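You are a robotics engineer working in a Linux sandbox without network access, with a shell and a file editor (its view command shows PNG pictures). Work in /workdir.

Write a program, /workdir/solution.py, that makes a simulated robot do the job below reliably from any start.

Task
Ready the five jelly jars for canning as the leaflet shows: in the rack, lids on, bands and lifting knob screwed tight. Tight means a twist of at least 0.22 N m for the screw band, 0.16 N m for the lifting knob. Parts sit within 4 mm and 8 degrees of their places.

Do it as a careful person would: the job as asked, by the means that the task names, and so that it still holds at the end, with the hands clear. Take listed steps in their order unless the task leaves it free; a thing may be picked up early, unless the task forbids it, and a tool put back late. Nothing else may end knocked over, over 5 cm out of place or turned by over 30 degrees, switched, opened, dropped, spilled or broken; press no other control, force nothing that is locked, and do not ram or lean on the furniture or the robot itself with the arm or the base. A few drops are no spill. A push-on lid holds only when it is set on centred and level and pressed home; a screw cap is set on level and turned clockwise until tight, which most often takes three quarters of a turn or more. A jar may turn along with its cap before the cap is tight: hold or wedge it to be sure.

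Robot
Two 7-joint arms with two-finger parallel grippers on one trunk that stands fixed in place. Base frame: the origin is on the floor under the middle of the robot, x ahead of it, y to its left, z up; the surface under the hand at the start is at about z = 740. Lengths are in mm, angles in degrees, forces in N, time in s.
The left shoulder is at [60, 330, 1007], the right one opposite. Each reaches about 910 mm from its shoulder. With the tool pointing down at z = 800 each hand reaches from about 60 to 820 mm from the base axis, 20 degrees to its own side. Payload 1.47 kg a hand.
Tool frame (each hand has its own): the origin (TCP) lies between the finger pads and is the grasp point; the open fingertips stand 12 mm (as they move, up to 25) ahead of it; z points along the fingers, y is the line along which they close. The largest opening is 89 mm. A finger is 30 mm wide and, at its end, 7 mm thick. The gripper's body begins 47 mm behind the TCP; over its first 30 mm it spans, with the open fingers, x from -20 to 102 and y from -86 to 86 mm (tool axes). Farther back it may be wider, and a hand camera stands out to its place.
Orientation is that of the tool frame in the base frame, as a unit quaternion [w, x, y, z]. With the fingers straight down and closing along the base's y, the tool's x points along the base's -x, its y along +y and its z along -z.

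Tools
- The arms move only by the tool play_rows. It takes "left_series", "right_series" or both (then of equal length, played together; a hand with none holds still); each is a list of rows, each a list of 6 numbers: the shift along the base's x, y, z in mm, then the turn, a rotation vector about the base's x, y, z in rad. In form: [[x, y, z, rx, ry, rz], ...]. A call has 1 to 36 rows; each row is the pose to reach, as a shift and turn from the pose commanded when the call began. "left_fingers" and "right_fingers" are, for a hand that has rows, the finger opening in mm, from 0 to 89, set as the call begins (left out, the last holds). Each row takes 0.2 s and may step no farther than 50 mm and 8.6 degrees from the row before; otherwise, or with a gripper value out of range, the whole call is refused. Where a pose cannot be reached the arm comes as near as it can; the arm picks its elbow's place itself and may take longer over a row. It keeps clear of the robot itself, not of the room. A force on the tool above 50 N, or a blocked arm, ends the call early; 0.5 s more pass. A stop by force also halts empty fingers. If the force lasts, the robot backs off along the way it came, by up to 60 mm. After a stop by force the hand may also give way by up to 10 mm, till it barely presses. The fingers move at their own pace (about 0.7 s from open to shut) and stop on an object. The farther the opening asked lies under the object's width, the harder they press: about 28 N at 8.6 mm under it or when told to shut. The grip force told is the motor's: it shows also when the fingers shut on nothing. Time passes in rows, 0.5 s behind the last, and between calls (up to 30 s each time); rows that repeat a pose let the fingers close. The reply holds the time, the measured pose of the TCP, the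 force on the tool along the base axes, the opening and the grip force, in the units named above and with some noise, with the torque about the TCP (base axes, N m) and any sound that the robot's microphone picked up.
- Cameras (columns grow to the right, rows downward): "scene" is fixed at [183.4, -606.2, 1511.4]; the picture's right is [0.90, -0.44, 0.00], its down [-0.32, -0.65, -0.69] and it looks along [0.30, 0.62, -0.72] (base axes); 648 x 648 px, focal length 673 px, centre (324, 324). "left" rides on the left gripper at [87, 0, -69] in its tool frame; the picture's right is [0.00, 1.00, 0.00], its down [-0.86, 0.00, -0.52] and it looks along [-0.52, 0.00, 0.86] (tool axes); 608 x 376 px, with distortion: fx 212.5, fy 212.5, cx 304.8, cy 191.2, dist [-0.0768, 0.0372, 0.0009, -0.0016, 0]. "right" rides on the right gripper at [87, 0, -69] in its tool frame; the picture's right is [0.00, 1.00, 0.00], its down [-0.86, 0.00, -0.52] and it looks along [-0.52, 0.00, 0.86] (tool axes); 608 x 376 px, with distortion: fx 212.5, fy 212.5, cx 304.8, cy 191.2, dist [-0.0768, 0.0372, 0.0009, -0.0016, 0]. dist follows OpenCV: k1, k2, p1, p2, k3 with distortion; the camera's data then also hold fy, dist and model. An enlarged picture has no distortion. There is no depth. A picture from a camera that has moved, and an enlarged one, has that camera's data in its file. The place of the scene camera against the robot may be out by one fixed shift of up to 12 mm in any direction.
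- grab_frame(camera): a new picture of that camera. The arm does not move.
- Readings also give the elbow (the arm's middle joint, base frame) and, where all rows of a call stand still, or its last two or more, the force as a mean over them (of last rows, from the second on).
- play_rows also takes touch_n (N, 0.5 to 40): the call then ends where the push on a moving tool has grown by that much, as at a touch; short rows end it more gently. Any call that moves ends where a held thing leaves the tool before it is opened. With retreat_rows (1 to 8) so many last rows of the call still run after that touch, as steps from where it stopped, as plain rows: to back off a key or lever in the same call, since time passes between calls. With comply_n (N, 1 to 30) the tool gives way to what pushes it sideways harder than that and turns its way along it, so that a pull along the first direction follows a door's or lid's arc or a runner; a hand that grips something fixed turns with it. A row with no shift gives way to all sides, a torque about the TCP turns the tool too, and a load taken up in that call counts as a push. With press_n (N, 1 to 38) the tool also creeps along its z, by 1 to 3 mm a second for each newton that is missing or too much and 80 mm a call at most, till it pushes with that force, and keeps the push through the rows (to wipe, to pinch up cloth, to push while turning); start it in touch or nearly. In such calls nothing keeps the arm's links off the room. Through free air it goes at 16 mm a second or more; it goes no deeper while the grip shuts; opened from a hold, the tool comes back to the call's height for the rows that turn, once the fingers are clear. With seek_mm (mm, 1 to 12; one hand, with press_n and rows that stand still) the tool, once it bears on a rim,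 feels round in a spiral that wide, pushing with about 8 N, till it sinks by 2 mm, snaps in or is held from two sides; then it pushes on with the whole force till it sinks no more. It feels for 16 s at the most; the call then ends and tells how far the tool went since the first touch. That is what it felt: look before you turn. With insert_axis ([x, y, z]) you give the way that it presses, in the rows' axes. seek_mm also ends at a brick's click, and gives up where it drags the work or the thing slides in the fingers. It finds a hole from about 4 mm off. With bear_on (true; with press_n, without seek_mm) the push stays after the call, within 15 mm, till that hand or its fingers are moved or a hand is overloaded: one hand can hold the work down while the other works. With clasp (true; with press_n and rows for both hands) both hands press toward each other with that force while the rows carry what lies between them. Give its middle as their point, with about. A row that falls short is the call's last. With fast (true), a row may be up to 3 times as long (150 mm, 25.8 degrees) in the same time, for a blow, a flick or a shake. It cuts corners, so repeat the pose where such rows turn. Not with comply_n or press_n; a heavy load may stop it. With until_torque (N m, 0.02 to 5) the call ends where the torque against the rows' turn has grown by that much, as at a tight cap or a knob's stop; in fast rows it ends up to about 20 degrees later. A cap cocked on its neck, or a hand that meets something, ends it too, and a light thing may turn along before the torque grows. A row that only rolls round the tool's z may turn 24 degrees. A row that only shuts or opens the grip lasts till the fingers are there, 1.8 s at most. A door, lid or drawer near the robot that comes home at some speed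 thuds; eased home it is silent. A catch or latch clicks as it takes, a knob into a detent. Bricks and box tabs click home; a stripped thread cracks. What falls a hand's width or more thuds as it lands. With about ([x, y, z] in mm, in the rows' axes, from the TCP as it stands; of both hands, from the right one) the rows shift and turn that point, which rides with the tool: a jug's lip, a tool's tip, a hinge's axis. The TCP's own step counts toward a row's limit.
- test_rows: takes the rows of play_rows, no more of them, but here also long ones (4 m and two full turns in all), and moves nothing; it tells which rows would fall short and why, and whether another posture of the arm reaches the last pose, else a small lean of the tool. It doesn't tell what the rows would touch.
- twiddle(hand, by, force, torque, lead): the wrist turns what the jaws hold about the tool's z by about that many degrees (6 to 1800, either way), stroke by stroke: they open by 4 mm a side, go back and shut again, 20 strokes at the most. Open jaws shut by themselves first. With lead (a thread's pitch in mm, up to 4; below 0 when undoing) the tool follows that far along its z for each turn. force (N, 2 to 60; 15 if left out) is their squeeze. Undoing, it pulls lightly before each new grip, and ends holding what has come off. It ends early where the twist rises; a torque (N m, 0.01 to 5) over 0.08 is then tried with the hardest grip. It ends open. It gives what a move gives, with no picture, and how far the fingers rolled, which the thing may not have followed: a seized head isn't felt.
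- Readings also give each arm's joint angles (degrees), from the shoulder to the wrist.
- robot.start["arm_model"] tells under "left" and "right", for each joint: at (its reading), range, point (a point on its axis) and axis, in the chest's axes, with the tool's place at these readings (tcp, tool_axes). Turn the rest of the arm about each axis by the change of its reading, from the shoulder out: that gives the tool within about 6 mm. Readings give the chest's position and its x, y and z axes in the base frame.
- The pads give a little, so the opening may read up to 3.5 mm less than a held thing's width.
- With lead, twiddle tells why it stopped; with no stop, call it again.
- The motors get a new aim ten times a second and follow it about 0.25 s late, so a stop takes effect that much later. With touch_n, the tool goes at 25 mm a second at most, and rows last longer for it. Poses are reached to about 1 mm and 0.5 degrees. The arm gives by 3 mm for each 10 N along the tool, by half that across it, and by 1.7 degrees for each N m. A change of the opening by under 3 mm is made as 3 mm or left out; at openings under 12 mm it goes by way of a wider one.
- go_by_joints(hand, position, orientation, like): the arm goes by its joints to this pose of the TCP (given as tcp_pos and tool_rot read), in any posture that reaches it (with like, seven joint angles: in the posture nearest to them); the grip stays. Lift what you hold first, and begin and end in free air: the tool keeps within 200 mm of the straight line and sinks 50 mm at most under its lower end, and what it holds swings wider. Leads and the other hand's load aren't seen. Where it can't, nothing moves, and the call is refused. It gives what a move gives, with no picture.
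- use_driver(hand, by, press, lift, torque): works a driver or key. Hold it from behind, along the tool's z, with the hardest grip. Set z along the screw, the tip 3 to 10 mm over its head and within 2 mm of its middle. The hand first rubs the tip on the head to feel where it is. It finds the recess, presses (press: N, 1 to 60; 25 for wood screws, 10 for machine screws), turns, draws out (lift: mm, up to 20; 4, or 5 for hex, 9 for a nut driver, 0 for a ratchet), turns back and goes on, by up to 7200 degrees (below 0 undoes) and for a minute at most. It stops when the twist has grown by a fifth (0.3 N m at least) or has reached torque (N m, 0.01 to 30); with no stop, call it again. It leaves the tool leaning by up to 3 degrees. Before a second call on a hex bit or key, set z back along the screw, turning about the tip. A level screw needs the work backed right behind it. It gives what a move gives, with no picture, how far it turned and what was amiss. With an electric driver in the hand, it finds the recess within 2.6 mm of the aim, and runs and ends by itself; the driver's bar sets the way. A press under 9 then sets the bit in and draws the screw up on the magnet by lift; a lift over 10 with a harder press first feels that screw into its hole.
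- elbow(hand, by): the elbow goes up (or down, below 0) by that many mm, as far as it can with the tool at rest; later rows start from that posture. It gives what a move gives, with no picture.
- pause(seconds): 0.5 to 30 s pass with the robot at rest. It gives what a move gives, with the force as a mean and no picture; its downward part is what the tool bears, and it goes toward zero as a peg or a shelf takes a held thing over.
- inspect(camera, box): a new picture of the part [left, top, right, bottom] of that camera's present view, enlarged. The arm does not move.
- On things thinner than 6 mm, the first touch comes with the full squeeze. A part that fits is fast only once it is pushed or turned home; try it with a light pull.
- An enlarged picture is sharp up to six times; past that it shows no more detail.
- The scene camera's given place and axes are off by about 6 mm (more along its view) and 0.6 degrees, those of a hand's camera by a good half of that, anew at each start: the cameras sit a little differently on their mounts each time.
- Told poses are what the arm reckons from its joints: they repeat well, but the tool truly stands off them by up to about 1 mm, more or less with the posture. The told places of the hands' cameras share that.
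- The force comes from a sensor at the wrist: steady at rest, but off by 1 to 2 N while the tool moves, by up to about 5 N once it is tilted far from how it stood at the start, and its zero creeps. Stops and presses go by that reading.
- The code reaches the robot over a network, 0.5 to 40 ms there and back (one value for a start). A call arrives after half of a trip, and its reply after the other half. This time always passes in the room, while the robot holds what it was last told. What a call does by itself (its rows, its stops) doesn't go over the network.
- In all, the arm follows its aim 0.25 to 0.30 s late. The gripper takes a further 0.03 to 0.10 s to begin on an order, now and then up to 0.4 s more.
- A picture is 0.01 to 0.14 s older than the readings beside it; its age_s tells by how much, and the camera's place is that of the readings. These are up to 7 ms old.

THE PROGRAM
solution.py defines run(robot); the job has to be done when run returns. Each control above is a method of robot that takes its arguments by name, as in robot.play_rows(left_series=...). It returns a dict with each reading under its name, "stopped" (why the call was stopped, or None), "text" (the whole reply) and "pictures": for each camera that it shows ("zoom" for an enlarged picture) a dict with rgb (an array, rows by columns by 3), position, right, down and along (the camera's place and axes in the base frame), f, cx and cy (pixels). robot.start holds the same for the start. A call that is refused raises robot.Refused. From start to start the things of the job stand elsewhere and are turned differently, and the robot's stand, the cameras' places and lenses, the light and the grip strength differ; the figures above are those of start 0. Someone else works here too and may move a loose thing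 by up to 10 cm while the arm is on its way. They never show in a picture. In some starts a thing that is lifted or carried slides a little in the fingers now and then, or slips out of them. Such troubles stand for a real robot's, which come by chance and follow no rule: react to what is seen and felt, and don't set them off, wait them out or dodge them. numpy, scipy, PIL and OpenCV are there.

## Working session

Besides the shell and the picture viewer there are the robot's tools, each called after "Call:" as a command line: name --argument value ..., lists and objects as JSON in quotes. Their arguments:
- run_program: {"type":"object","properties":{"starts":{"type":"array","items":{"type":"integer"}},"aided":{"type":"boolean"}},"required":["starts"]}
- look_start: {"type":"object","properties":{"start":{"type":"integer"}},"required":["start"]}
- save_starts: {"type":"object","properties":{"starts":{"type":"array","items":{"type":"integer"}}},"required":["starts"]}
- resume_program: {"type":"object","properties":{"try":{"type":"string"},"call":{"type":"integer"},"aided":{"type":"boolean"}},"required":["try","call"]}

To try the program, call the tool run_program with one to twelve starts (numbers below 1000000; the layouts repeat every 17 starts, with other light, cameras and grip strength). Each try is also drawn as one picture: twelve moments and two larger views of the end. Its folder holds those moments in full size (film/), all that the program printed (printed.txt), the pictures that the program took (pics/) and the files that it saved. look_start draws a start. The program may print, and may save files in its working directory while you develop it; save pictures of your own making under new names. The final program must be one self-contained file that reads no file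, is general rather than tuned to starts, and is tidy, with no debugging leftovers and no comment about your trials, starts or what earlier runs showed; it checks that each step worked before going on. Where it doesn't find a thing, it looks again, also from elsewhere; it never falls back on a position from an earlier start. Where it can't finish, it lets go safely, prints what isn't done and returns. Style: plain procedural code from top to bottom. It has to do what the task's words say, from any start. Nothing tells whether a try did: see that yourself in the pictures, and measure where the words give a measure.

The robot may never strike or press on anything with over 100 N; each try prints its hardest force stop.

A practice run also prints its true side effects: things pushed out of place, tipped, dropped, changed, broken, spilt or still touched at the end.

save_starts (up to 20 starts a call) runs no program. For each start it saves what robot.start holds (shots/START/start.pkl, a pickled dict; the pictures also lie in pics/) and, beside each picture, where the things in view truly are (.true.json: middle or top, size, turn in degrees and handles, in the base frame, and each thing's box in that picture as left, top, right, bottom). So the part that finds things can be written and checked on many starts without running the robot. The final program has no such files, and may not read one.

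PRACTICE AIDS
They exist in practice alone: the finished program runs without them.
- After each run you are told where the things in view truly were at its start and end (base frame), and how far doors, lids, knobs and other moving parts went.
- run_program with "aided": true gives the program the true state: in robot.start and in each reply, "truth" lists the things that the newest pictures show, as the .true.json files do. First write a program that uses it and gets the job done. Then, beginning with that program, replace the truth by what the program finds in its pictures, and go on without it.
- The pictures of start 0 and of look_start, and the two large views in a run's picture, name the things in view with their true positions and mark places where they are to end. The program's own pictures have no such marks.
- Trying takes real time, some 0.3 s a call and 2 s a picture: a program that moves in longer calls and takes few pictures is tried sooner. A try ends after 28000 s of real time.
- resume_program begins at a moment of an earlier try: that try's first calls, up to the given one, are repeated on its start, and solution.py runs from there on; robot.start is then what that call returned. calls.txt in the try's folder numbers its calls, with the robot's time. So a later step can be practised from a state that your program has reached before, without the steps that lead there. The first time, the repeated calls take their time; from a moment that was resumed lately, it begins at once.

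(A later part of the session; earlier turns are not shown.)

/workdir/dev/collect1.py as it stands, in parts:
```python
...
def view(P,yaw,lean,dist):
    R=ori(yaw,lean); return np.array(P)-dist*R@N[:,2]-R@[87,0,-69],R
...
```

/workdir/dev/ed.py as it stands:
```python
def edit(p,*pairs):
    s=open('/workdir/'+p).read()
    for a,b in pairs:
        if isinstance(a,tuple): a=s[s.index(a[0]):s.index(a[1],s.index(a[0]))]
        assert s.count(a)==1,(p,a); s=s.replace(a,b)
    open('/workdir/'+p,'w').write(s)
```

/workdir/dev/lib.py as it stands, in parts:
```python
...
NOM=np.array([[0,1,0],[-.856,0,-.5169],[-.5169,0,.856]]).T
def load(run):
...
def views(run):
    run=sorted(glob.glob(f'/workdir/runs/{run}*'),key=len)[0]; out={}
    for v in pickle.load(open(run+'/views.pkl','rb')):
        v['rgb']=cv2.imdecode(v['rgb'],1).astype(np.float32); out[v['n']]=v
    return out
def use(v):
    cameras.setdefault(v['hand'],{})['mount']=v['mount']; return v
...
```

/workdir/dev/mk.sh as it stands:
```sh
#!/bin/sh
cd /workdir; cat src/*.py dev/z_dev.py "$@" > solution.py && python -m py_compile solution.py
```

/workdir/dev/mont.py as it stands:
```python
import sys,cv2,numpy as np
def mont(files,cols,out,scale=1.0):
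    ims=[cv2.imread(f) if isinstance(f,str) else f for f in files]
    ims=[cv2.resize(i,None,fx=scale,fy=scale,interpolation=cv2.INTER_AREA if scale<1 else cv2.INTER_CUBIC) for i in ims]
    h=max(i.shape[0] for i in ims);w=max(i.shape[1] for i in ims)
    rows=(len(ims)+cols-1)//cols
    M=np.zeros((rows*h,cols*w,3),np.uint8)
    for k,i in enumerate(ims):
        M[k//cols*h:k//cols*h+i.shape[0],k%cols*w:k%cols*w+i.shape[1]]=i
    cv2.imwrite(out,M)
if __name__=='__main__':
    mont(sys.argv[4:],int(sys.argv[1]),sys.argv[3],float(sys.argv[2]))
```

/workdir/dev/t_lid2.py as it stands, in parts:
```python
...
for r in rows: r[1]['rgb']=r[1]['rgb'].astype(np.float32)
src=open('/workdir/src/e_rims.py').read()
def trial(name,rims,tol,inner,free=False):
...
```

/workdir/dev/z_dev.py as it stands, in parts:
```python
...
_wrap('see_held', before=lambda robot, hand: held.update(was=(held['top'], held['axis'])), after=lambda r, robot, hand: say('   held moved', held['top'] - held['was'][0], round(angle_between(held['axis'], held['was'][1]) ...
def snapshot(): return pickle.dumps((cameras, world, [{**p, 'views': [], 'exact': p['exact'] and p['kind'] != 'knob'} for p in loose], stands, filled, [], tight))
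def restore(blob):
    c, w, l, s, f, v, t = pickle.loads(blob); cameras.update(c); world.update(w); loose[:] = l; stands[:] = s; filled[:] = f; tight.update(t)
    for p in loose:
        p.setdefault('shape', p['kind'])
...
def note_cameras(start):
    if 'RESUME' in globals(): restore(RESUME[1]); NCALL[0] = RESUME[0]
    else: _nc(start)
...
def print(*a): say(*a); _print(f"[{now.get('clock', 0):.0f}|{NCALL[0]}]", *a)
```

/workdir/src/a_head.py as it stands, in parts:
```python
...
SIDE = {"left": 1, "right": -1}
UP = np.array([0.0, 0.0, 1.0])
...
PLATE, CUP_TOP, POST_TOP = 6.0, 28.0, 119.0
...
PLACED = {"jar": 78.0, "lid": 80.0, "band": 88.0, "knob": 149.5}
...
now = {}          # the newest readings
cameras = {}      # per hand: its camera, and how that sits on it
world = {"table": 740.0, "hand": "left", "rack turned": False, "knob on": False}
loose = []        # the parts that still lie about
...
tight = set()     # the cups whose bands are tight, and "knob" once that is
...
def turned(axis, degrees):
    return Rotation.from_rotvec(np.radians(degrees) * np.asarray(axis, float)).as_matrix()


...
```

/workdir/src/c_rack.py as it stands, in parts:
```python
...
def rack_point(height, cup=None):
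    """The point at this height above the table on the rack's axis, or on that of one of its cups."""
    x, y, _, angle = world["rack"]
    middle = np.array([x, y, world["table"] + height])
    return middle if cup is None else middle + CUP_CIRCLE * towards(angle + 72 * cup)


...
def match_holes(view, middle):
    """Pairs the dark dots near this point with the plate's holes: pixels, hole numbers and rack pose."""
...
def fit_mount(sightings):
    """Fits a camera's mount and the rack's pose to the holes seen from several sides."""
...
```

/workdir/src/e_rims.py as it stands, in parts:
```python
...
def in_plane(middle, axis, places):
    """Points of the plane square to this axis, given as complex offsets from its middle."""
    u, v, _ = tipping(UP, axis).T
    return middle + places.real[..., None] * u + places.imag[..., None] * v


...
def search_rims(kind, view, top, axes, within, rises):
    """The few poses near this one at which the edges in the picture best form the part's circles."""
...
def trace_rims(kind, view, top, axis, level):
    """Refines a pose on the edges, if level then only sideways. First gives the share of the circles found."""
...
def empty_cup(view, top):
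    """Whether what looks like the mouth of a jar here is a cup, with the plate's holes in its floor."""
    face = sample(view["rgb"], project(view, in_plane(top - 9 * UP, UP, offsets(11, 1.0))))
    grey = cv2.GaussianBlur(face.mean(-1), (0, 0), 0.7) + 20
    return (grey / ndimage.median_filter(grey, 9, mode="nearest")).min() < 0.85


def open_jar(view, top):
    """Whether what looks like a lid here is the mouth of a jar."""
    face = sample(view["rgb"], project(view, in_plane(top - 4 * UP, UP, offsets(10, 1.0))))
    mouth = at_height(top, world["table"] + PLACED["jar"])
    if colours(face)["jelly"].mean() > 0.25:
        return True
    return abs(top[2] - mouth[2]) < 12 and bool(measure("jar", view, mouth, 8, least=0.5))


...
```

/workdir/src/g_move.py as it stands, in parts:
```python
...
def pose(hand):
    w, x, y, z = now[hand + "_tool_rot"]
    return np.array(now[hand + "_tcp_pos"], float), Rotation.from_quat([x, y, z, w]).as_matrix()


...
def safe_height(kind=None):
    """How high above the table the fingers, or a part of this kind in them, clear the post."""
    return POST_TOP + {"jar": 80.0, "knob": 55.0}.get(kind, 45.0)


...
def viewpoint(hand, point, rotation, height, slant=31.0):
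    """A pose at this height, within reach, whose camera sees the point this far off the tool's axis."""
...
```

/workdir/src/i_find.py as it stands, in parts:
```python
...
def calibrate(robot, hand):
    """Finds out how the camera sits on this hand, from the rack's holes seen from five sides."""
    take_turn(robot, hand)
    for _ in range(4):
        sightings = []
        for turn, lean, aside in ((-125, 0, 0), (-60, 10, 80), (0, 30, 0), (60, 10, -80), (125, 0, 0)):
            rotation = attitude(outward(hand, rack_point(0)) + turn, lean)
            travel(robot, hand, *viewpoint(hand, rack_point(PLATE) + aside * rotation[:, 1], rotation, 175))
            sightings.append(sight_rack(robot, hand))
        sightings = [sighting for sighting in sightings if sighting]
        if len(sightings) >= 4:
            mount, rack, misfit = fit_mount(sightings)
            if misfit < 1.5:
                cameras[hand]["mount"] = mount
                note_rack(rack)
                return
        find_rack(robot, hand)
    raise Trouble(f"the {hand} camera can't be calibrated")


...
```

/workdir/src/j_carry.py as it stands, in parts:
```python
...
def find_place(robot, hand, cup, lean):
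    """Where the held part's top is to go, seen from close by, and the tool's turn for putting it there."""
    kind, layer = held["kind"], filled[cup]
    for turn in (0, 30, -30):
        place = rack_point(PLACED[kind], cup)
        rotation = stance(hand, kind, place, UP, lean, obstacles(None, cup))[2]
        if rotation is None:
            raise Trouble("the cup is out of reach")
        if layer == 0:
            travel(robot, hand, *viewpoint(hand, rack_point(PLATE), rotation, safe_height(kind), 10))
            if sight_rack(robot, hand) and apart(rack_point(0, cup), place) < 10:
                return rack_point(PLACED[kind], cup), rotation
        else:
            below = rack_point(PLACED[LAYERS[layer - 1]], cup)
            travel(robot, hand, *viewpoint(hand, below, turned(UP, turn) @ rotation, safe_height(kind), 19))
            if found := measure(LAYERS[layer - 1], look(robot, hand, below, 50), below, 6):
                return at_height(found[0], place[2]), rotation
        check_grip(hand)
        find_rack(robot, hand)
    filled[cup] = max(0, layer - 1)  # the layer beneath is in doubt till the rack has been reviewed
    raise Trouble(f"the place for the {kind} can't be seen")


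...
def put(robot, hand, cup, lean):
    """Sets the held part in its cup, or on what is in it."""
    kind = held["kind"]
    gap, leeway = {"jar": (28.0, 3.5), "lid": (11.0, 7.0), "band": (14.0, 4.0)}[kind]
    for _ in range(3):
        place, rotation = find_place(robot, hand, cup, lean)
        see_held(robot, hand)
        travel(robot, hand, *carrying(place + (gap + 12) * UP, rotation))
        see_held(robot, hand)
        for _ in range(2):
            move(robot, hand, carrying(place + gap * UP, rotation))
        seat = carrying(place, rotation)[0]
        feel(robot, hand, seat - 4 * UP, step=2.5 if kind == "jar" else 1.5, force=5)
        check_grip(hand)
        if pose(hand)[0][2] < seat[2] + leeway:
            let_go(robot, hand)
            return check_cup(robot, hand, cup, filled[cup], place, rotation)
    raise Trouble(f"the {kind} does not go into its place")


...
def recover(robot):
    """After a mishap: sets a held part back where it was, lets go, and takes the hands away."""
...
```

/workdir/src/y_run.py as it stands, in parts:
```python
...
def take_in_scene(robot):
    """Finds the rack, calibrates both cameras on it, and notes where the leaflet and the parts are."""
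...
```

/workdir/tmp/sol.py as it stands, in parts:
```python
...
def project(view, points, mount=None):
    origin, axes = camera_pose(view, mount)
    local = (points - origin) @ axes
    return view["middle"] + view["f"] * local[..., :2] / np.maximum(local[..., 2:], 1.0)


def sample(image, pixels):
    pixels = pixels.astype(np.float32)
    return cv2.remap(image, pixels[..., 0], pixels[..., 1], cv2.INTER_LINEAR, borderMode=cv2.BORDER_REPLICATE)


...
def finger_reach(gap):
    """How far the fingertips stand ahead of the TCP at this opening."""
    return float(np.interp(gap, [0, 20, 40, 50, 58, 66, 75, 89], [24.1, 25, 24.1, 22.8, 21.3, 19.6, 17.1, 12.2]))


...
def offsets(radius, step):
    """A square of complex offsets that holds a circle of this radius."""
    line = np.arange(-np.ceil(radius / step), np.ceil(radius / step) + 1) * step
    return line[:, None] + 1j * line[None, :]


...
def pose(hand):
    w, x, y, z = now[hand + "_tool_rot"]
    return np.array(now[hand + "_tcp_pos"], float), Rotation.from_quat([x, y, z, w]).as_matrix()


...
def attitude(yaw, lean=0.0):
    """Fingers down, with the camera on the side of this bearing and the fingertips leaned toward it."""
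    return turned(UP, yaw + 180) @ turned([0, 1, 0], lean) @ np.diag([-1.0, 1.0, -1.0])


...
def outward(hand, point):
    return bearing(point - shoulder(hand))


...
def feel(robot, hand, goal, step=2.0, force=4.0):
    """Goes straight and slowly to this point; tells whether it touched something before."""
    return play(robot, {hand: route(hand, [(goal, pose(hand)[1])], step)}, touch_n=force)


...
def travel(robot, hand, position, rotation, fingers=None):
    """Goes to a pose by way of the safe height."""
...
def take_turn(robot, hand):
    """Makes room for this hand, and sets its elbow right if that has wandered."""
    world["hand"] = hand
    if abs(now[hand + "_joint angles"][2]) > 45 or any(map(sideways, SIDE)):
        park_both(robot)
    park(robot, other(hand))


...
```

```bash
cd /workdir; cut -c1-190 runs/054_start94/log.txt | sed -n '17,110p'
```

```text
[56|43] stock knob [[736, 578]]
[56|43] == state scene
[68|47]    jar l free q0.81 [680.6 448.7 822.6] d[ 0.6 -3.3  3.6] tilt 0.1 err [0.6 0.7 3.6] t0
[68|47] == state 00
[68|47] pick jar left 15
[72|49]    jar l free q0.75 [680.4 449.  822.6] d[-0.2  0.3  0. ] tilt 0.3 err [0.5 1.1 3.6] t0
[76|51]    feel False [0.2 0.1 0.5] [0.1, 0.1, 0.4]
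[79|53]    gap 54.0 28.0 [ -2  33  -6  98 -12  38  57]
[79|53] put 0
[84|55]    rack l 79 [694.7  88.2 746.   -7.2] (array([0.7, 1.2]), -97.0)
[84|56]    jar l free q0.89 [613.7 115.2 955. ] d[-0.1 -0.6 -0.1] tilt 0.1 err [0.6 0.3 3. ] t0
[84|56]    held moved [0.1 0.6 0.2] 0.3
[89|58]    jar l free q0.89 [767.1  79.7 858.3] d[ 0. -0.  0.] tilt 0.2 err [ 1.1 -0.2  4.3] t0
[89|58]    held moved [ 0.1  0.  -0. ] 0.1
[95|61]    feel True [-0.1 -0.1  7.8] [0.2, 0.4, -1.4]
[99|63]    rack l 78 [694.6  88.1 746.   -7.2] (array([0.6, 1.1]), -97.0)
[99|64]    jar l free q0.89 [613.3 117.5 954.1] d[ 0. -0. -0.] tilt 0.4 err [0.3 0.2 3.1] t0
[99|64]    held moved [0. 0. 0.] 0.1
[104|66]    jar l free q0.89 [766.9  79.1 858.1] d[-0.   0.1 -0. ] tilt 0.4 err [0.9 0.3 4.1] t0
[104|66]    held moved [-0.1 -0.  -0. ] 0.1
[110|69]    feel True [0.5 0.2 7.7] [0.3, 0.0, 0.6]
[114|71]    rack l 80 [694.2  88.3 746.   -7.1] (array([0.2, 1.3]), -97.0)
[114|72]    jar l free q0.89 [612.7 117.1 954.5] d[-0. -0. -0.] tilt 0.4 err [0.4 0.3 3.5] t1
[114|72]    held moved [-0.   0.1 -0. ] 0.1
[119|74]    jar l free q0.89 [766.5  78.4 857.7] d[-0.  0. -0.] tilt 0.1 err [0.5 0.5 3.7] t0
[119|74]    held moved [-0. -0.  0.] 0.1
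[125|77]    feel True [0.6 0.1 7.6] [0.4, -0.5, -1.5]
[125|77] Mishap: the jar does not go into its place.
[138|81]    feel True [ 0.2  0.1 13.9] [0.8, -0.5, -1.3]
[140|83]    set down [  2  32 -12  98  -7  39  54]
[147|87]    rack l 76 [693.   88.8 746.   -7.1] (array([-1. ,  1.8]), -97.0)
[149|89]    jar l level q0.40 NOT FOUND near [765.5  79.8 818. ]
[149|89]    jar l free q0.68 NOT FOUND near [765.5  79.8 818. ]
[152|91]    empty_cup True
[152|91]    jar l level q0.44 NOT FOUND near [765.5  79.8 818. ]
[152|91]    jar l free q0.65 NOT FOUND near [765.5  79.8 818. ]
[155|93]    jar l level q0.36 NOT FOUND near [724.  154.9 818. ]
[155|93]    jar l free q0.67 NOT FOUND near [724.  154.9 818. ]
[158|95]    jar l level q0.39 NOT FOUND near [724.  154.9 818. ]
[158|95]    jar l free q0.67 NOT FOUND near [724.  154.9 818. ]
[161|97]    jar l level q0.39 NOT FOUND near [639.7 138.6 818. ]
[161|97]    jar l free q0.61 NOT FOUND near [639.7 138.6 818. ]
[165|99]    jar l level q0.28 NOT FOUND near [639.7 138.6 818. ]
[165|99]    jar l free q0.67 NOT FOUND near [639.7 138.6 818. ]
[168|101]    jar l level q0.42 NOT FOUND near [629.1  53.5 818. ]
[168|101]    jar l free q0.67 NOT FOUND near [629.1  53.5 818. ]
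[171|103]    jar l level q0.36 NOT FOUND near [629.1  53.5 818. ]
[171|103]    jar l free q0.67 NOT FOUND near [629.1  53.5 818. ]
[175|105]    jar l level q0.32 NOT FOUND near [706.8  17.1 818. ]
[175|105]    jar l free q0.67 NOT FOUND near [706.8  17.1 818. ]
[178|107]    jar l level q0.36 NOT FOUND near [706.8  17.1 818. ]
[178|107]    jar l free q0.67 NOT FOUND near [706.8  17.1 818. ]
[183|109]    jar l free q0.70 NOT FOUND near [698. 282. 819.]
[186|111]    toppled None ([697.0, 281.0, 783.0], -108.0, 0)
[191|115] stock jar [[614, 594], [874, 310], [682, 364], [680, 449], [694, 284]]
[195|117]    jar l free q0.88 [679.6 448.5 822.3] d[-0.8 -0.5 -0.3] tilt 0.1 err [-0.4  0.5  3.3] t0
[195|117] pick jar left 0
[198|119]    jar l free q0.92 [679.8 448.3 822.2] d[ 0.2 -0.2 -0.1] tilt 0.1 err [-0.2  0.3  3.2] t0
[203|121]    feel False [-0.3  0.3 -0.9] [0.6, -0.3, -0.4]
[205|123]    gap 54.8 28.1 [-24  41  17  84 -13  56 -52]
[205|123] put 3
[210|125]    rack l 74 [693.3  88.3 746.   -7.1] (array([-0.7,  1.3]), -97.0)
[210|126]    jar l free q0.81 [657.2 105.2 955.6] d[ 0.2 -0.7 -0. ] tilt 0.9 err [ 0.7 -0.5  3.6] t1
[210|126]    held moved [0.5 0.6 0. ] 0.1
[215|128]    jar l free q0.85 [629.7  53.6 857.7] d[ 0.  -0.   0.1] tilt 0.3 err [ 0.8 -0.6  3.7] t0
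[215|128]    held moved [ 0.   0.  -0.1] 0.1
[221|131]    feel True [ 0.2 -0.5  7.3] [0.7, -0.6, -1.6]
[225|135]    empty_cup False
[225|135]    jar l level q0.53 [625.6  54.3 818. ] d[-3.8  1.2  0. ] tilt 0.1 err [-3.4  1.3  0. ] t0
[225|135]    jar l free q0.88 [628.4  53.1 821.4] d[-0.9 -0.   3.4] tilt 0.2 err [-0.5  0.1  3.4] t0
[228|137]    empty_cup False
[228|137]    jar l level q0.51 [625.9  52.4 818. ] d[-3.4 -0.7  0. ] tilt 0.1 err [-3.  -0.7  0. ] t0
[228|137]    jar l free q0.89 [629.   52.9 821.3] d[-0.4 -0.2  3.3] tilt 0.2 err [ 0.  -0.   3.3] t0
[232|139]    jar l free q0.87 [697.8 281.6 822.4] d[ 3.8 -2.4  3.4] tilt 0.2 err [0.8 0.8 3.4] t0
[232|139] pick jar left 0
[235|141]    jar l free q0.87 [697.6 281.8 822.6] d[-0.2  0.2  0.1] tilt 0.3 err [0.7 1.  3.6] t0
[239|143]    feel False [-0.3  0.6 -0.4] [0.5, -0.5, 0.4]
[242|145]    gap 54.8 27.8 [ 2 41  2 81 -1 57 61]
[242|145] put 2
[246|147]    rack l 67 [693.5  88.5 746.   -7.3] (array([-0.5,  0.5]), -97.0)
[246|148]    jar l free q0.84 [675.3 123.3 954.9] d[-0.3 -0.8 -0.1] tilt 0.4 err [-0.5 -0.7  3.9] t0
[246|148]    held moved [0.6 0.6 0.1] 0.2
[251|150]    jar l free q0.84 [639.9 138.6 857.2] d[ 0.   0.1 -0. ] tilt 0.2 err [-0.2 -0.3  3.2] t0
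[251|150]    held moved [-0.1 -0.1  0. ] 0.1
[257|153]    feel True [-0.6 -0.2  7.2] [0.4, -0.7, -1.6]
[261|157]    empty_cup False
[261|157]    jar l level q0.51 [638.7 141.3 818. ] d[-1.6  2.8  0. ] tilt 0.1 err [-1.3  3.2  0. ] t0
[261|157]    jar l free q0.87 [639.8 138.7 821. ] d[-0.5  0.2  3. ] tilt 0.2 err [-0.1  0.7  3. ] t0
[266|159]    jar l free q0.87 [680.1 360.4 822.6] d[-1.9 -3.6  3.6] tilt 0.4 err [0.3 0.6 3.6] t0
[266|159] pick jar left 8
[269|161]    jar l free q0.90 [680.2 360.5 822.3] d[ 0.1  0.1 -0.3] tilt 0.3 err [0.3 0.7 3.3] t0
[273|163]    feel False [0.4 0.1 0.5] [0.5, -0.4, 0.1]
[275|165]    gap 54.8 28.4 [-9 32  8 98 -6 41  4]
[275|165] put 4
```

```bash
cd /workdir; grep -n -B8 -A4 "Mishap" runs/054_start101/log.txt | cut -c1-330; grep -n -A1 "empty_cup" runs/054_start101/log.txt | cut -c1-160
```

```text
45-[130|86]    jar l level q0.91 [598.7 179.4 818. ] d[0.7 0.1 0. ] tilt 0.1 err [ 0.7 -0.6  0. ] t0
46-[133|88]    jar l free q0.86 [640.9 482.2 819. ] d[-1.1 -1.8  0. ] tilt 0.1 err [ 0.9 -0.9  0. ] t0
47-[133|88] pick jar left 0
48-[136|90]    jar l free q0.92 [641.1 482.3 819. ] d[ 0.2  0.1 -0. ] tilt 0.1 err [ 1.1 -0.7  0. ] t0
49-[140|92]    feel False [-0.3 -0.3 -0.6] [-0.1, 0.4, 0.2]
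50-[143|94]    gap 54.7 28.4 [-14  34   0  94   0  51   0]
51-[143|94] put 4
52-[144|95]   !! stopped in row 5 (left hand): the held thing left the tool; the commanded pose is now the measured one stopped in row 5 (left hand): the held thing left the tool; the commanded pose is now the measured one
53:[144|95] Mishap: the left hand was stopped on its way.
54-[144|95]    NOT holding 40.1
55-[144|95]    NOT holding 40.1
56-[152|100]    rack l 66 [653.9 132.2 746.   -3.8] (array([-0.1, -0.8]), -94.0)
57-[153|102]    jar l level q0.38 NOT FOUND near [726.8 127.4 818. ]
63:[163|108]    empty_cup True
64-[163|108]    jar l level q0.42 NOT FOUND near [681. 200. 818.]
```

```bash
cd /workdir; python - <<'P'
import glob,re,numpy as np
for f in sorted(glob.glob('runs/03[59]_*/log.txt')+glob.glob('runs/040_*/log.txt')+glob.glob('runs/05[14]_*/log.txt')):
    t=open(f).read()
    m=[(float(x.split()[2]),float(e)) for x,e in re.findall(r'mount \[[^\]]*\] \[[^\]]*\] \[([^\]]*)\] ([\d.]+)',t)]
    m=[z-746 for z,e in m if e<1.5]
    e={h:[float(x.split()[2]) for x in re.findall(r' (?:jar|band) '+h+r' free q0.[89]\d .* err \[([^\]]*)\]',t)] for h in 'lr'}
    print(f[5:16],'rack dz',np.round(m,1),'part dz',[round(float(np.median(v)),1) if v else None for v in e.values()])
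P
```

```text
035_start41 rack dz [ 0.5 -0.3] part dz [0.1, -0.9]
035_start56 rack dz [0.9 1. ] part dz [0.3, 0.1]
035_start57 rack dz [0.2 0.9] part dz [0.1, -0.2]
035_start58 rack dz [0.3 0.7] part dz [0.0, 0.5]
035_start59 rack dz [-1.3  0.5] part dz [-1.2, 0.0]
035_start60 rack dz [-0.3  0.3] part dz [-0.5, -0.6]
035_start61 rack dz [-1.1  0.8] part dz [-1.1, 0.5]
035_start62 rack dz [0.3 0.8] part dz [0.3, -0.3]
035_start63 rack dz [0.4 1.4 0.3] part dz [0.3, 0.2]
035_start64 rack dz [-0.1  0.8] part dz [-0.4, 0.2]
035_start65 rack dz [0.8 0.5] part dz [0.3, -0.1]
035_start66 rack dz [ 0.9  0.7  0.   0.2 -0.3  0.8  0.   0.5  0.7  0.2  0.6  0.4  0.4  0.2
  0.2  1.   0.1  0.4 -0.2  0.2  0.5  0.6  0.2  0.6 -0.3] part dz [None, None]
039_start63 rack dz [0.9 0.6] part dz [0.7, 0.1]
039_start66 rack dz [0.9 0.6] part dz [0.9, None]
039_start67 rack dz [-0.5 -0.5] part dz [-0.4, None]
039_start68 rack dz [ 0.3 -0.4] part dz [0.2, None]
039_start69 rack dz [0.2 0.5] part dz [0.1, None]
039_start70 rack dz [-0.7  0.1] part dz [-0.7, -0.2]
039_start71 rack dz [-0.2 -0.2] part dz [-0.4, None]
039_start72 rack dz [0.1 0.5] part dz [-0.2, None]
039_start73 rack dz [0.2 0.9] part dz [-0.3, 0.5]
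039_start74 rack dz [0.2 0.4] part dz [0.1, None]
039_start75 rack dz [0.  0.8] part dz [-0.3, 0.3]
039_start76 rack dz [-0.4 -0.5] part dz [-0.4, None]
040_start63 rack dz [-0.3  0.1] part dz [-0.3, -0.2]
040_start66 rack dz [0.3 0.4] part dz [0.2, -1.2]
040_start67 rack dz [-0.1  0.2] part dz [0.2, -0.8]
040_start68 rack dz [0.  0.9] part dz [-0.2, 0.7]
040_start70 rack dz [-0.5  1. ] part dz [-0.3, 0.9]
040_start71 rack dz [0.8 1.3] part dz [0.6, 0.8]
040_start72 rack dz [0.8 0. ] part dz [0.7, -1.1]
040_start73 rack dz [0.3 0.1] part dz [0.3, -0.4]
040_start74 rack dz [0.  0.7] part dz [0.0, -0.2]
040_start75 rack dz [0.3 0.7] part dz [0.0, 0.1]
040_start76 rack dz [-0.7 -0.2] part dz [-1.2, -0.3]
040_start77 rack dz [ 0.5 -0.9] part dz [0.1, -1.6]
051_start86 rack dz [0.1 0.4] part dz [None, None]
054_start10 rack dz [0.6 0.5] part dz [-0.1, None]
054_start94 rack dz [4.1 0.5] part dz [3.3, None]
```

```bash
cd /workdir; sed -n '1,16p' runs/054_start94/log.txt | cut -c1-150; grep -h "mount" runs/040_*/log.txt | cut -c1-100 | head -24; cd dev; cat > t_cal2.py <<'P'
from lib import *
np.set_printoptions(precision=2,suppress=True)
V=pickle.load(open('/workdir/runs/054_start94/views.pkl','rb'))
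S=[]
for v in V:
    if v['hand']=='left' and v['P'] is not None and v['n']<34 and abs(v['P'][2]-746)<6:
        v['rgb']=cv2.imdecode(v['rgb'],1).astype(np.float32); use(v); m=match_holes(v,v['P'])
        t=[t for t in v['truth'] if t['name'].endswith('rack')]
        print(v['n'],v['tcp'],v['tool'][:,2],m and (len(m[1]),m[2]),t and t[0]['centre'], v['f'])
        if m: S.append((v,m))
print(fit_mount(S))
for k in range(len(S)): print('without',k,fit_mount(S[:k]+S[k+1:]))
P
python t_cal2.py
```

```text
[17|20] leaflet [5000 5000  946  946  946  946  946  946  946  946 1000 1078]
[24|23]    rack l 64 [694.9  86.2 746.   -7.7] (array([ 0.9, -0.8]), -97.0)
[27|25]    rack l 65 [697.5  86.4 746.   -7.7] (array([ 3.5, -0.6]), -97.0)
[30|27]    rack l 81 [696.7  88.6 746.   -7.7] (array([2.7, 1.6]), -97.0)
[33|29]    rack l 68 [694.4  86.8 746.   -7.8] (array([ 0.4, -0.2]), -97.0)
[36|31]    rack l 64 [692.8  86.2 746.   -7.8] (array([-1.2, -0.8]), -97.0)
[36|31] mount [ 85.9   0.2 -68.2] [-0.2 -0.1 -0.5] [694.3  87.3 750.1  -7.2] 0.39
[44|35]    rack r 64 [691.4  90.5 746.   -7.4] (array([-2.6,  3.5]), -97.0)
[47|37]    rack r 75 [691.7  86.4 746.   -7.3] (array([-2.3, -0.6]), -97.0)
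[50|39]    rack r 84 [694.8  82.8 746.   -7.3] (array([ 0.8, -4.2]), -97.0)
[53|41]    rack r 66 [700.   85.6 746.   -7.3] (array([ 6. , -1.4]), -97.0)
[56|43]    rack r 64 [698.8  90.6 746.   -7.4] (array([4.8, 3.6]), -97.0)
[56|43] mount [ 85.3  -4.8 -62.7] [ 0.1  0.4 -0. ] [694.1  87.2 746.5  -7.2] 0.16
[56|43] stock jar [[698, 282], [614, 594], [874, 310], [680, 452], [682, 364]]
[56|43] stock lid [[684, -206], [684, -294], [682, -116], [774, -204], [772, -116]]
[56|43] stock band [[538, -308], [586, 298], [596, -206], [528, -92], [788, 436]]
[35|31] mount [ 87.3  -2.1 -78. ] [-0.   0.6 -0.3] [559.8  90.5 745.7   0. ] 0.22
[55|43] mount [ 81.1   0.8 -62.9] [ 0.   0.  -0.1] [560.   90.2 746.1   0.1] 0.24
[35|31] mount [ 86.1   3.9 -63.5] [-0.1 -0.2 -0.3] [560.5  40.3 746.3   0.1] 0.12
[55|43] mount [ 87.1  -0.1 -70.4] [-0.1 -0.2  0.3] [559.6  40.6 746.4   0. ] 0.68
[36|31] mount [ 85.4  -5.2 -71.5] [0.2 0.2 0. ] [654.3 133.8 745.9  -3.5] 0.57
[57|43] mount [ 88.6  -0.6 -70.6] [ 0.1 -0.1 -0.1] [654.3 132.8 746.2  -3.8] 0.24
[35|31] mount [ 85.3   3.2 -68.3] [-0.   0.2  0.4] [521.9  85.9 746.    4.4] 0.13
[55|43] mount [ 87.8  -0.  -70.6] [-0.2 -0.1 -0.4] [521.4  85.4 746.9   4.5] 0.14
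[36|32] mount [ 83.5  -0.9 -64.5] [ 0.2 -0.   0.1] [608.7 -10.4 745.5  -0. ] 0.11
[57|44] mount [ 84.8  -4.  -68.4] [ 0.   0.3 -0.3] [610.   -9.7 747.    0. ] 0.13
[34|31] mount [ 90.   -1.6 -73.7] [ 0.1  0.3 -0. ] [612.9  81.2 746.8  -3.1] 0.14
[54|43] mount [ 86.3  -0.  -73.2] [ 0.1 -0.3  0. ] [613.3  80.9 747.3  -3. ] 0.17
[34|31] mount [ 87.5   1.  -70.9] [-0.1  0.1  0.4] [559.7  39.6 746.8  -0.2] 0.1
[54|43] mount [ 84.8   6.8 -65.2] [0.  0.1 0.4] [560.6  39.5 746.   -0.2] 0.16
[34|31] mount [ 89.8   4.2 -72.1] [-0.2  0.1 -0.3] [562.5  49.3 746.3  -0.2] 0.15
[54|43] mount [ 85.2   2.1 -68.5] [ 0.2 -0.3 -0.1] [562.   49.6 746.1  -0.4] 0.39
[36|31] mount [ 90.9   1.6 -72.1] [ 0.4  0.1 -0. ] [709.9 148.3 746.   -2.5] 0.17
[57|44] mount [ 84.3   0.7 -68. ] [ 0.3  0.1 -0.1] [709.6 148.7 746.7  -2.4] 0.21
[35|31] mount [ 85.2  -1.5 -68.3] [-0.3  0.1 -0.3] [695.9  47.9 746.3  -2.7] 0.17
[55|43] mount [ 87.5  -1.9 -68. ] [0.1 0.1 0.1] [696.8  46.  746.7  -2.8] 0.36
[34|31] mount [ 91.4   1.  -73.3] [ 0.3 -0.2  0.1] [659.8  39.6 745.3  -0.1] 0.12
[54|43] mount [ 85.7  -0.8 -63.6] [ 0.1 -0.3  0.1] [659.6  39.7 745.8   0.1] 0.14
[34|31] mount [ 88.5  -1.3 -70.4] [-0.2  0.1 -0.2] [694.5  86.  746.5  -7.2] 0.17
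[54|43] mount [ 86.9   2.9 -69.8] [ 0.1 -0.4 -0.1] [694.1  87.1 745.1  -6.9] 0.17
23 [647.1  60.  915.3] [ 0.   -0.01 -1.  ] (63, array([694.89,  86.15, 746.  ,  -7.71])) [694.0, 87.0, 799.0] 371.2
25 [617.1  50.9 914.6] [ 0.03 -0.16 -0.99] (65, array([697.53,  86.41, 746.  ,  -7.72])) [694.0, 87.0, 799.0] 363.3
27 [663.6  97.8 915.4] [ 0.47 -0.18 -0.86] (81, array([696.75,  88.56, 746.  ,  -7.68])) [694.0, 87.0, 799.0] 364.6
29 [664.8 163.2 914.8] [ 0.13  0.11 -0.99] (68, array([694.38,  86.82, 746.  ,  -7.75])) [694.0, 87.0, 799.0] 361.2
31 [682.9 141.7 914.6] [ 0.  0. -1.] (62, array([692.81,  86.23, 746.  ,  -7.78])) [694.0, 87.0, 799.0] 371.3
((array([ 85.89,   0.22, -68.19]), array([-0.  , -0.  , -0.01])), array([694.33,  87.27, 750.07,  -7.24]), 0.38941526814801714)
without 0 ((array([ 85.54,   0.97, -68.4 ]), array([-0.  , -0.  , -0.01])), array([694.57,  87.09, 749.65,  -7.31]), 0.30217799135491374)
without 1 ((array([ 86.01,   0.07, -68.39]), array([-0.  , -0.  , -0.01])), array([694.25,  87.28, 750.41,  -7.36]), 0.4264778984864445)
without 2 ((array([ 86.05,  -0.46, -69.59]), array([-0.  ,  0.  , -0.01])), array([694.15,  87.03, 751.63,  -7.39]), 0.26978872352809447)
without 3 ((array([ 86.29,  -1.02, -69.3 ]), array([-0.  ,  0.  , -0.01])), array([694.16,  87.47, 750.83,  -6.94]), 0.337845426159652)
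without 4 ((array([ 85.9 ,  -0.35, -67.15]), array([-0.01, -0.  , -0.01])), array([694.56,  87.61, 748.99,  -6.98]), 0.261465133730096)
```

```bash
cd /workdir; cat > tmp/touch.py <<'P'
def dev_run(robot):
    now.update(robot.start); note_cameras(robot.start); take_in_scene(robot)
    for hand in SIDE:
        take_turn(robot, hand)
        for cup in (2, 3):
            point = rack_point(PLATE + finger_reach(0), cup)
            travel(robot, hand, point + 12 * UP, attitude(outward(hand, point)), fingers=0)
            feel(robot, hand, point - 6 * UP, step=1.0, force=3)
            print('touch', hand, cup, (pose(hand)[0] - point).round(1), now[hand + '_ft_force'])
    print([cameras[h]['mount'][0] for h in SIDE])
    recover(robot)
P
dev/mk.sh tmp/touch.py
python - <<'P'
from PIL import Image, ImageDraw
import glob,json
fs=sorted(glob.glob('runs/053_start94/pics/*_zoom.png'),key=lambda f:int(f.split('/')[-1].split('_')[0]))
print(len(fs)); print(open(fs[80][:-3]+'json').read()[:500])
fs=fs[62:126:2]
size=(200,124);cols=8
W=Image.new('RGB',(cols*size[0],-(-len(fs)//cols)*size[1]))
for i,f in enumerate(fs):
    m=Image.open(f).convert('RGB').resize(size); ImageDraw.Draw(m).text((3,3),f[-12:-9],fill=(0,255,0)); W.paste(m,((i%cols)*size[0],(i//cols)*size[1]))
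W.save('tmp/m94.png')
P
```

```text
260
{"position": [759.4, 83.6, 1000.7], "right": [-0.7594, -0.6506, -0.0006], "down": [-0.642, 0.7492, 0.163], "along": [-0.1056, 0.1242, -0.9866], "f": 455.4, "cx": 303.2, "cy": 71.9, "age_s": 0.023}
```

Call:
run_program --starts '[94,77]' --aided true

```text
start 94: the program ran to its end; ended at 90 s after 55 calls; force stops 0; side effects: none; picture: runs/055_start94/film.png
truly, at the start (base frame, mm): canner rack middle [694.0, 87.0, 799.0], turned -97.0 degrees; plum jelly jar middle [680.0, 448.0, 783.0], turned -90.0 degrees; flat jar lid middle [683.0, -118.0, 763.0], turned -90.0 degrees; plum jelly jar middle [680.0, 360.0, 783.0], turned -90.0 degrees; flat jar lid middle [683.0, -205.0, 763.0], turned -90.0 degrees; plum jelly jar middle [697.0, 281.0, 783.0], turned -108.0 degrees; flat jar lid middle [683.0, -293.0, 763.0], turned -90.0 degrees; plum jelly jar middle [874.0, 307.0, 776.0], turned -131.0 degrees; flat jar lid middle [771.0, -117.0, 763.0], turned -90.0 degrees; plum jelly jar middle [615.0, 595.0, 776.0], turned 102.0 degrees; flat jar lid middle [771.0, -205.0, 763.0], turned -90.0 degrees; screw band middle [529.0, -92.0, 751.0], turned -27.0 degrees; screw band middle [595.0, -206.0, 755.0], turned 90.0 degrees; screw band middle [538.0, -309.0, 752.0], turned -152.0 degrees; screw band middle [586.0, 297.0, 755.0], turned -152.0 degrees; screw band middle [786.0, 432.0, 755.0], turned 7.0 degrees
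truly, at the end (base frame, mm): canner rack middle [694.0, 87.0, 800.0], turned -97.0 degrees; plum jelly jar middle [680.0, 448.0, 783.0], turned -90.0 degrees; flat jar lid middle [683.0, -118.0, 763.0], turned -90.0 degrees; plum jelly jar middle [680.0, 360.0, 783.0], turned -90.0 degrees; flat jar lid middle [683.0, -205.0, 763.0], turned -90.0 degrees; plum jelly jar middle [697.0, 281.0, 783.0], turned -108.0 degrees; flat jar lid middle [683.0, -293.0, 763.0], turned -90.0 degrees; plum jelly jar middle [874.0, 307.0, 776.0], turned -131.0 degrees; flat jar lid middle [771.0, -117.0, 763.0], turned -90.0 degrees; plum jelly jar middle [615.0, 595.0, 776.0], turned 102.0 degrees; flat jar lid middle [771.0, -205.0, 763.0], turned -90.0 degrees; screw band middle [529.0, -92.0, 751.0], turned -27.0 degrees; screw band middle [595.0, -206.0, 755.0], turned 90.0 degrees; screw band middle [538.0, -309.0, 752.0], turned -152.0 degrees; screw band middle [586.0, 297.0, 755.0], turned -152.0 degrees; screw band middle [786.0, 432.0, 755.0], turned 7.0 degrees
[72|48] touch left 2 [0.1 0.4 2.1] [0.3, -0.2, 0.4]
[80|50] touch left 3 [-0.3  0.   2.3] [0.4, -0.3, 0.6]
[90|55] n.py", line 664, in travel
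    move(robot, hand, *stops, (position, rotation), fingers=fingers)
    ~~~~^^^^^^^^^^^^^^^^^^^^^^^^^^^^^^^^^^^^^^^^^^^^^^^^^^^^^^^^^^^^
  File "solution.py", line 644, in move
    raise Trouble(f"the {hand} hand fell short")
<run_path>.Trouble: the right hand fell short

start 77: the program ran to its end; ended at 93 s after 56 calls; force stops 0; side effects: none; picture: runs/055_start77/film.png
truly, at the start (base frame, mm): canner rack middle [694.0, 87.0, 799.0], turned -97.0 degrees; plum jelly jar middle [680.0, 448.0, 783.0], turned -90.0 degrees; flat jar lid middle [682.0, -118.0, 763.0], turned -90.0 degrees; plum jelly jar middle [680.0, 360.0, 783.0], turned -90.0 degrees; flat jar lid middle [683.0, -206.0, 763.0], turned -90.0 degrees; plum jelly jar middle [697.0, 281.0, 783.0], turned -108.0 degrees; flat jar lid middle [683.0, -294.0, 763.0], turned -90.0 degrees; plum jelly jar middle [874.0, 306.0, 776.0], turned -131.0 degrees; flat jar lid middle [770.0, -117.0, 763.0], turned -90.0 degrees; plum jelly jar middle [615.0, 595.0, 776.0], turned 102.0 degrees; flat jar lid middle [771.0, -205.0, 763.0], turned -90.0 degrees; screw band middle [529.0, -92.0, 751.0], turned -27.0 degrees; screw band middle [595.0, -206.0, 755.0], turned 90.0 degrees; screw band middle [538.0, -309.0, 752.0], turned -152.0 degrees; screw band middle [586.0, 297.0, 755.0], turned -152.0 degrees; screw band middle [786.0, 432.0, 755.0], turned 7.0 degrees
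truly, at the end (base frame, mm): canner rack middle [694.0, 87.0, 800.0], turned -97.0 degrees; plum jelly jar middle [680.0, 448.0, 783.0], turned -90.0 degrees; flat jar lid middle [682.0, -118.0, 763.0], turned -90.0 degrees; plum jelly jar middle [680.0, 360.0, 783.0], turned -90.0 degrees; flat jar lid middle [683.0, -206.0, 763.0], turned -90.0 degrees; plum jelly jar middle [697.0, 281.0, 783.0], turned -108.0 degrees; flat jar lid middle [683.0, -294.0, 763.0], turned -90.0 degrees; plum jelly jar middle [874.0, 306.0, 776.0], turned -131.0 degrees; flat jar lid middle [770.0, -117.0, 763.0], turned -90.0 degrees; plum jelly jar middle [615.0, 595.0, 776.0], turned 102.0 degrees; flat jar lid middle [771.0, -205.0, 763.0], turned -90.0 degrees; screw band middle [529.0, -92.0, 751.0], turned -27.0 degrees; screw band middle [595.0, -206.0, 755.0], turned 90.0 degrees; screw band middle [538.0, -309.0, 752.0], turned -152.0 degrees; screw band middle [586.0, 297.0, 755.0], turned -152.0 degrees; screw band middle [786.0, 432.0, 755.0], turned 7.0 degrees
[74|49] touch left 2 [0.1 0.2 0.1] [0.2, 0.3, 0.1]
[82|51] touch left 3 [-0.1  0.1  0.2] [0.0, 0.2, 0.3]
[93|56] n.py", line 664, in travel
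    move(robot, hand, *stops, (position, rotation), fingers=fingers)
    ~~~~^^^^^^^^^^^^^^^^^^^^^^^^^^^^^^^^^^^^^^^^^^^^^^^^^^^^^^^^^^^^
  File "solution.py", line 644, in move
    raise Trouble(f"the {hand} hand fell short")
<run_path>.Trouble: the right hand fell short
```

View /workdir/tmp/m94.png

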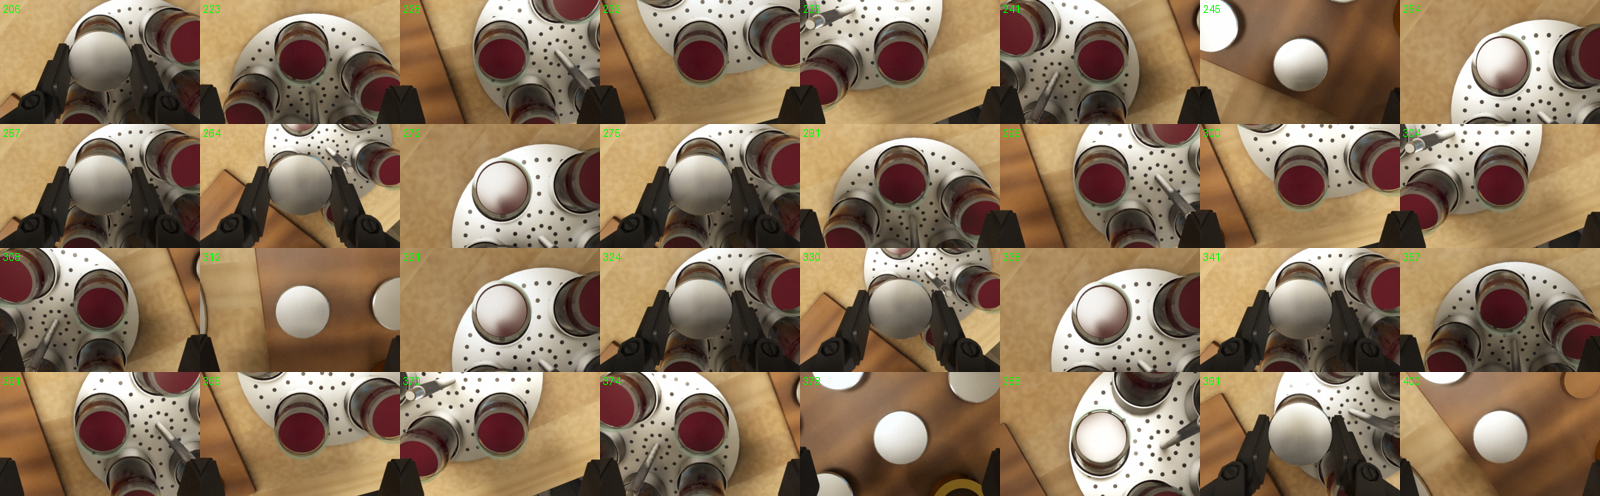

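```bash
cd /workdir/dev; cat > t_101.py <<'P'
from lib import *
import json
from PIL import Image
def pic(n):
    j=json.load(open(f'/workdir/runs/053_start101/pics/{n}_zoom.json')); A=np.stack([j['right'],j['down'],j['along']],1); T=A@NOM.T
    cameras['right']={'mount':(np.array([87,0,-69.]),np.zeros(3))}
    return dict(hand='right',rgb=np.array(Image.open(f'/workdir/runs/053_start101/pics/{n}_zoom.png').convert('RGB'),np.float32),axes=A,tool=T,tcp=np.array(j['position'])-T@[87,0,-69.],f=j['f'],middle=np.array([j['cx'],j['cy']]),gap=50)
for n in (396,400,404,431,436,440):
    v=pic(n); P=np.array([727,74,818.])
    q,top,_=max((trace_rims('jar',v,*g,True) for g in search_rims('jar',v,P,[UP],12,(0,))),key=lambda f:f[0])
    print(n,round(q,2),top.round(1),'veto',empty_cup(v,top))
P
echo before; python t_101.py
python - <<'P'
from ed import edit
edit('src/e_rims.py',
(('    face = sample(view["rgb"], project(view, in_plane(top - 9 * UP','\n\ndef open_jar'),
'''    square = offsets(20, 1.0)
    face = sample(view["rgb"], project(view, in_plane(top - 9 * UP, UP, square)))
    grey = cv2.GaussianBlur(face.mean(-1), (0, 0), 0.7) + 20
    dots = (grey < 0.88 * ndimage.median_filter(grey, 9)) & (np.abs(square) < 17)
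    return ndimage.label(dots, np.ones((3, 3)))[1] >= 3
'''))
edit('src/j_carry.py',
('    for turn in (0, 30, -30):\n        place = rack_point(PLACED[kind], cup)','    for aside in (0, 45, -45):\n        place = rack_point(PLACED[kind], cup)'),
('viewpoint(hand, below, turned(UP, turn) @ rotation, safe_height(kind), 19)','viewpoint(hand, below + aside * rotation[:, 1], rotation, safe_height(kind), 19)'),
('"jar": (28.0, 3.5)','"jar": (28.0, 5.0)'))
edit('src/a_head.py',
('''world = {"table"''','''sag = dict.fromkeys(SIDE, 0.0)  # per hand: how much lower it stands than its readings tell
world = {"table"'''))
edit('src/g_move.py',
('return np.array(now[hand + "_tcp_pos"], float), Rot','return np.array(now[hand + "_tcp_pos"]) - sag[hand] * UP, Rot'))
edit('src/i_find.py',
('''            mount, rack, misfit = fit_mount(sightings)
            if misfit < 1.5:
                cameras[hand]["mount"] = mount
''','''            (shift, twist), rack, misfit = fit_mount(sightings)
            if misfit < 1.5:
                share = (rack[2] - rack_point(PLATE)[2]) / 2  # arm and mount share the error in the plate's height
                sag[hand] += share
                cameras[hand]["mount"] = (shift + [0, 0, share], twist)
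'''))
edit('dev/z_dev.py',
("stands, filled, [], tight))","stands, filled, sag, tight))"),
("filled[:] = f; tight.update(t)","filled[:] = f; tight.update(t); sag.update(v)"))
P
echo after; python t_101.py
cat > t_mouth5.py <<'P'
from lib import *
import collections
rows=pickle.load(open('/workdir/tmp/mouth.pkl','rb')); by=collections.defaultdict(list)
for r in rows:
    if r[0] in ('jar','empty') and (r[7]<0.8 or r[1]<0.7): by[r[5]].append(r)
out=collections.defaultdict(collections.Counter); lab=ndimage.label; N=[]
def spy(*a): r=lab(*a); N.append(r[1]); return r
ndimage.label=spy
for run,R in by.items():
    V={v['n']:v for v in pickle.load(open(f'/workdir/runs/{run}/views.pkl','rb'))}
    for r in R:
        v=dict(V[r[6]]); v['rgb']=cv2.imdecode(v['rgb'],1).astype(np.float32); use(v)
        q,top,_=max((trace_rims('jar',v,*g,True) for g in search_rims('jar',v,v['P'],[UP],12,(0,))),key=lambda f:f[0])
        empty_cup(v,top); out[r[0]][N[-1]]+=1
for k,c in out.items(): print(k,sorted(c.items()))
P
python t_mouth5.py
```

```text
before
396 0.54 [729.9  72.3 818. ] veto True
400 0.53 [731.2  74.8 818. ] veto True
404 0.56 [727.9  69.7 818. ] veto True
431 0.55 [730.5  72.5 818. ] veto True
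436 0.54 [731.2  75.  818. ] veto True
440 0.57 [727.8  70.  818. ] veto True
after
396 0.54 [729.9  72.3 818. ] veto False
400 0.53 [731.2  74.8 818. ] veto False
404 0.56 [727.9  69.7 818. ] veto False
431 0.55 [730.5  72.5 818. ] veto False
436 0.54 [731.2  75.  818. ] veto False
440 0.57 [727.8  70.  818. ] veto False
jar [(0, 57), (1, 5), (2, 5)]
empty [(6, 19), (7, 9), (8, 12), (9, 5), (10, 1), (12, 1)]
```

```bash
cd /workdir; sed -i 's/np.ones((3, 3)))\[1\] >= 3/np.ones((3, 3)))[1] >= 4/' src/e_rims.py; cat src/*.py | awk 'length>120' | wc -l; echo "_wrap('empty_cup', after=lambda r, view, top: say('   empty_cup', r))" > tmp/ec.py; dev/mk.sh tmp/ec.py; cat dev/sum.py
```

```text
0
import sys,re,glob
for d in sorted(glob.glob(f'runs/{sys.argv[1]}*')):
    L=open(d+'/log.txt').read().split('\n'); out=[]; last=None; n=0; strokes=0; racks=[]
    for l in L:
        m=re.search(r'twist (\S+) (\w+) .* T (\S+)',l)
        if m:
            last=float(m[3]); n+= float(m[1])<2; strokes+=float(m[1])>20; continue
        m=re.search(r'band \w free q\S+ \[\s*\S+\s+\S+\s+([\d.]+)',l) or re.search(r'knob 3 \d+ \(array\(\[\s*\S+\s+\S+\s+([\d.]+)',l)
        if m and last is not None:
            out.append(f'{strokes}s{n}c T{last:.2f} z{float(m[1]):.1f}'); last=None; n=strokes=0
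        m=re.search(r'rack \w \d+ \[\s*(\S+)\s+(\S+)',l)
        if m: racks.append((float(m[1]),float(m[2])))
    r=racks[10:]; jumps=[(a,b) for a,b in zip(r,r[1:]) if abs(a[0]-b[0])+abs(a[1]-b[1])>6]
    print(d[5:],' | '.join(out)); 
    if jumps: print('      rack jumps',jumps)
    for l in L:
        if 'Mishap' in l or 'heard' in l or 'Not done' in l or 'Traceback' in l: print('     ',l[:150])
```

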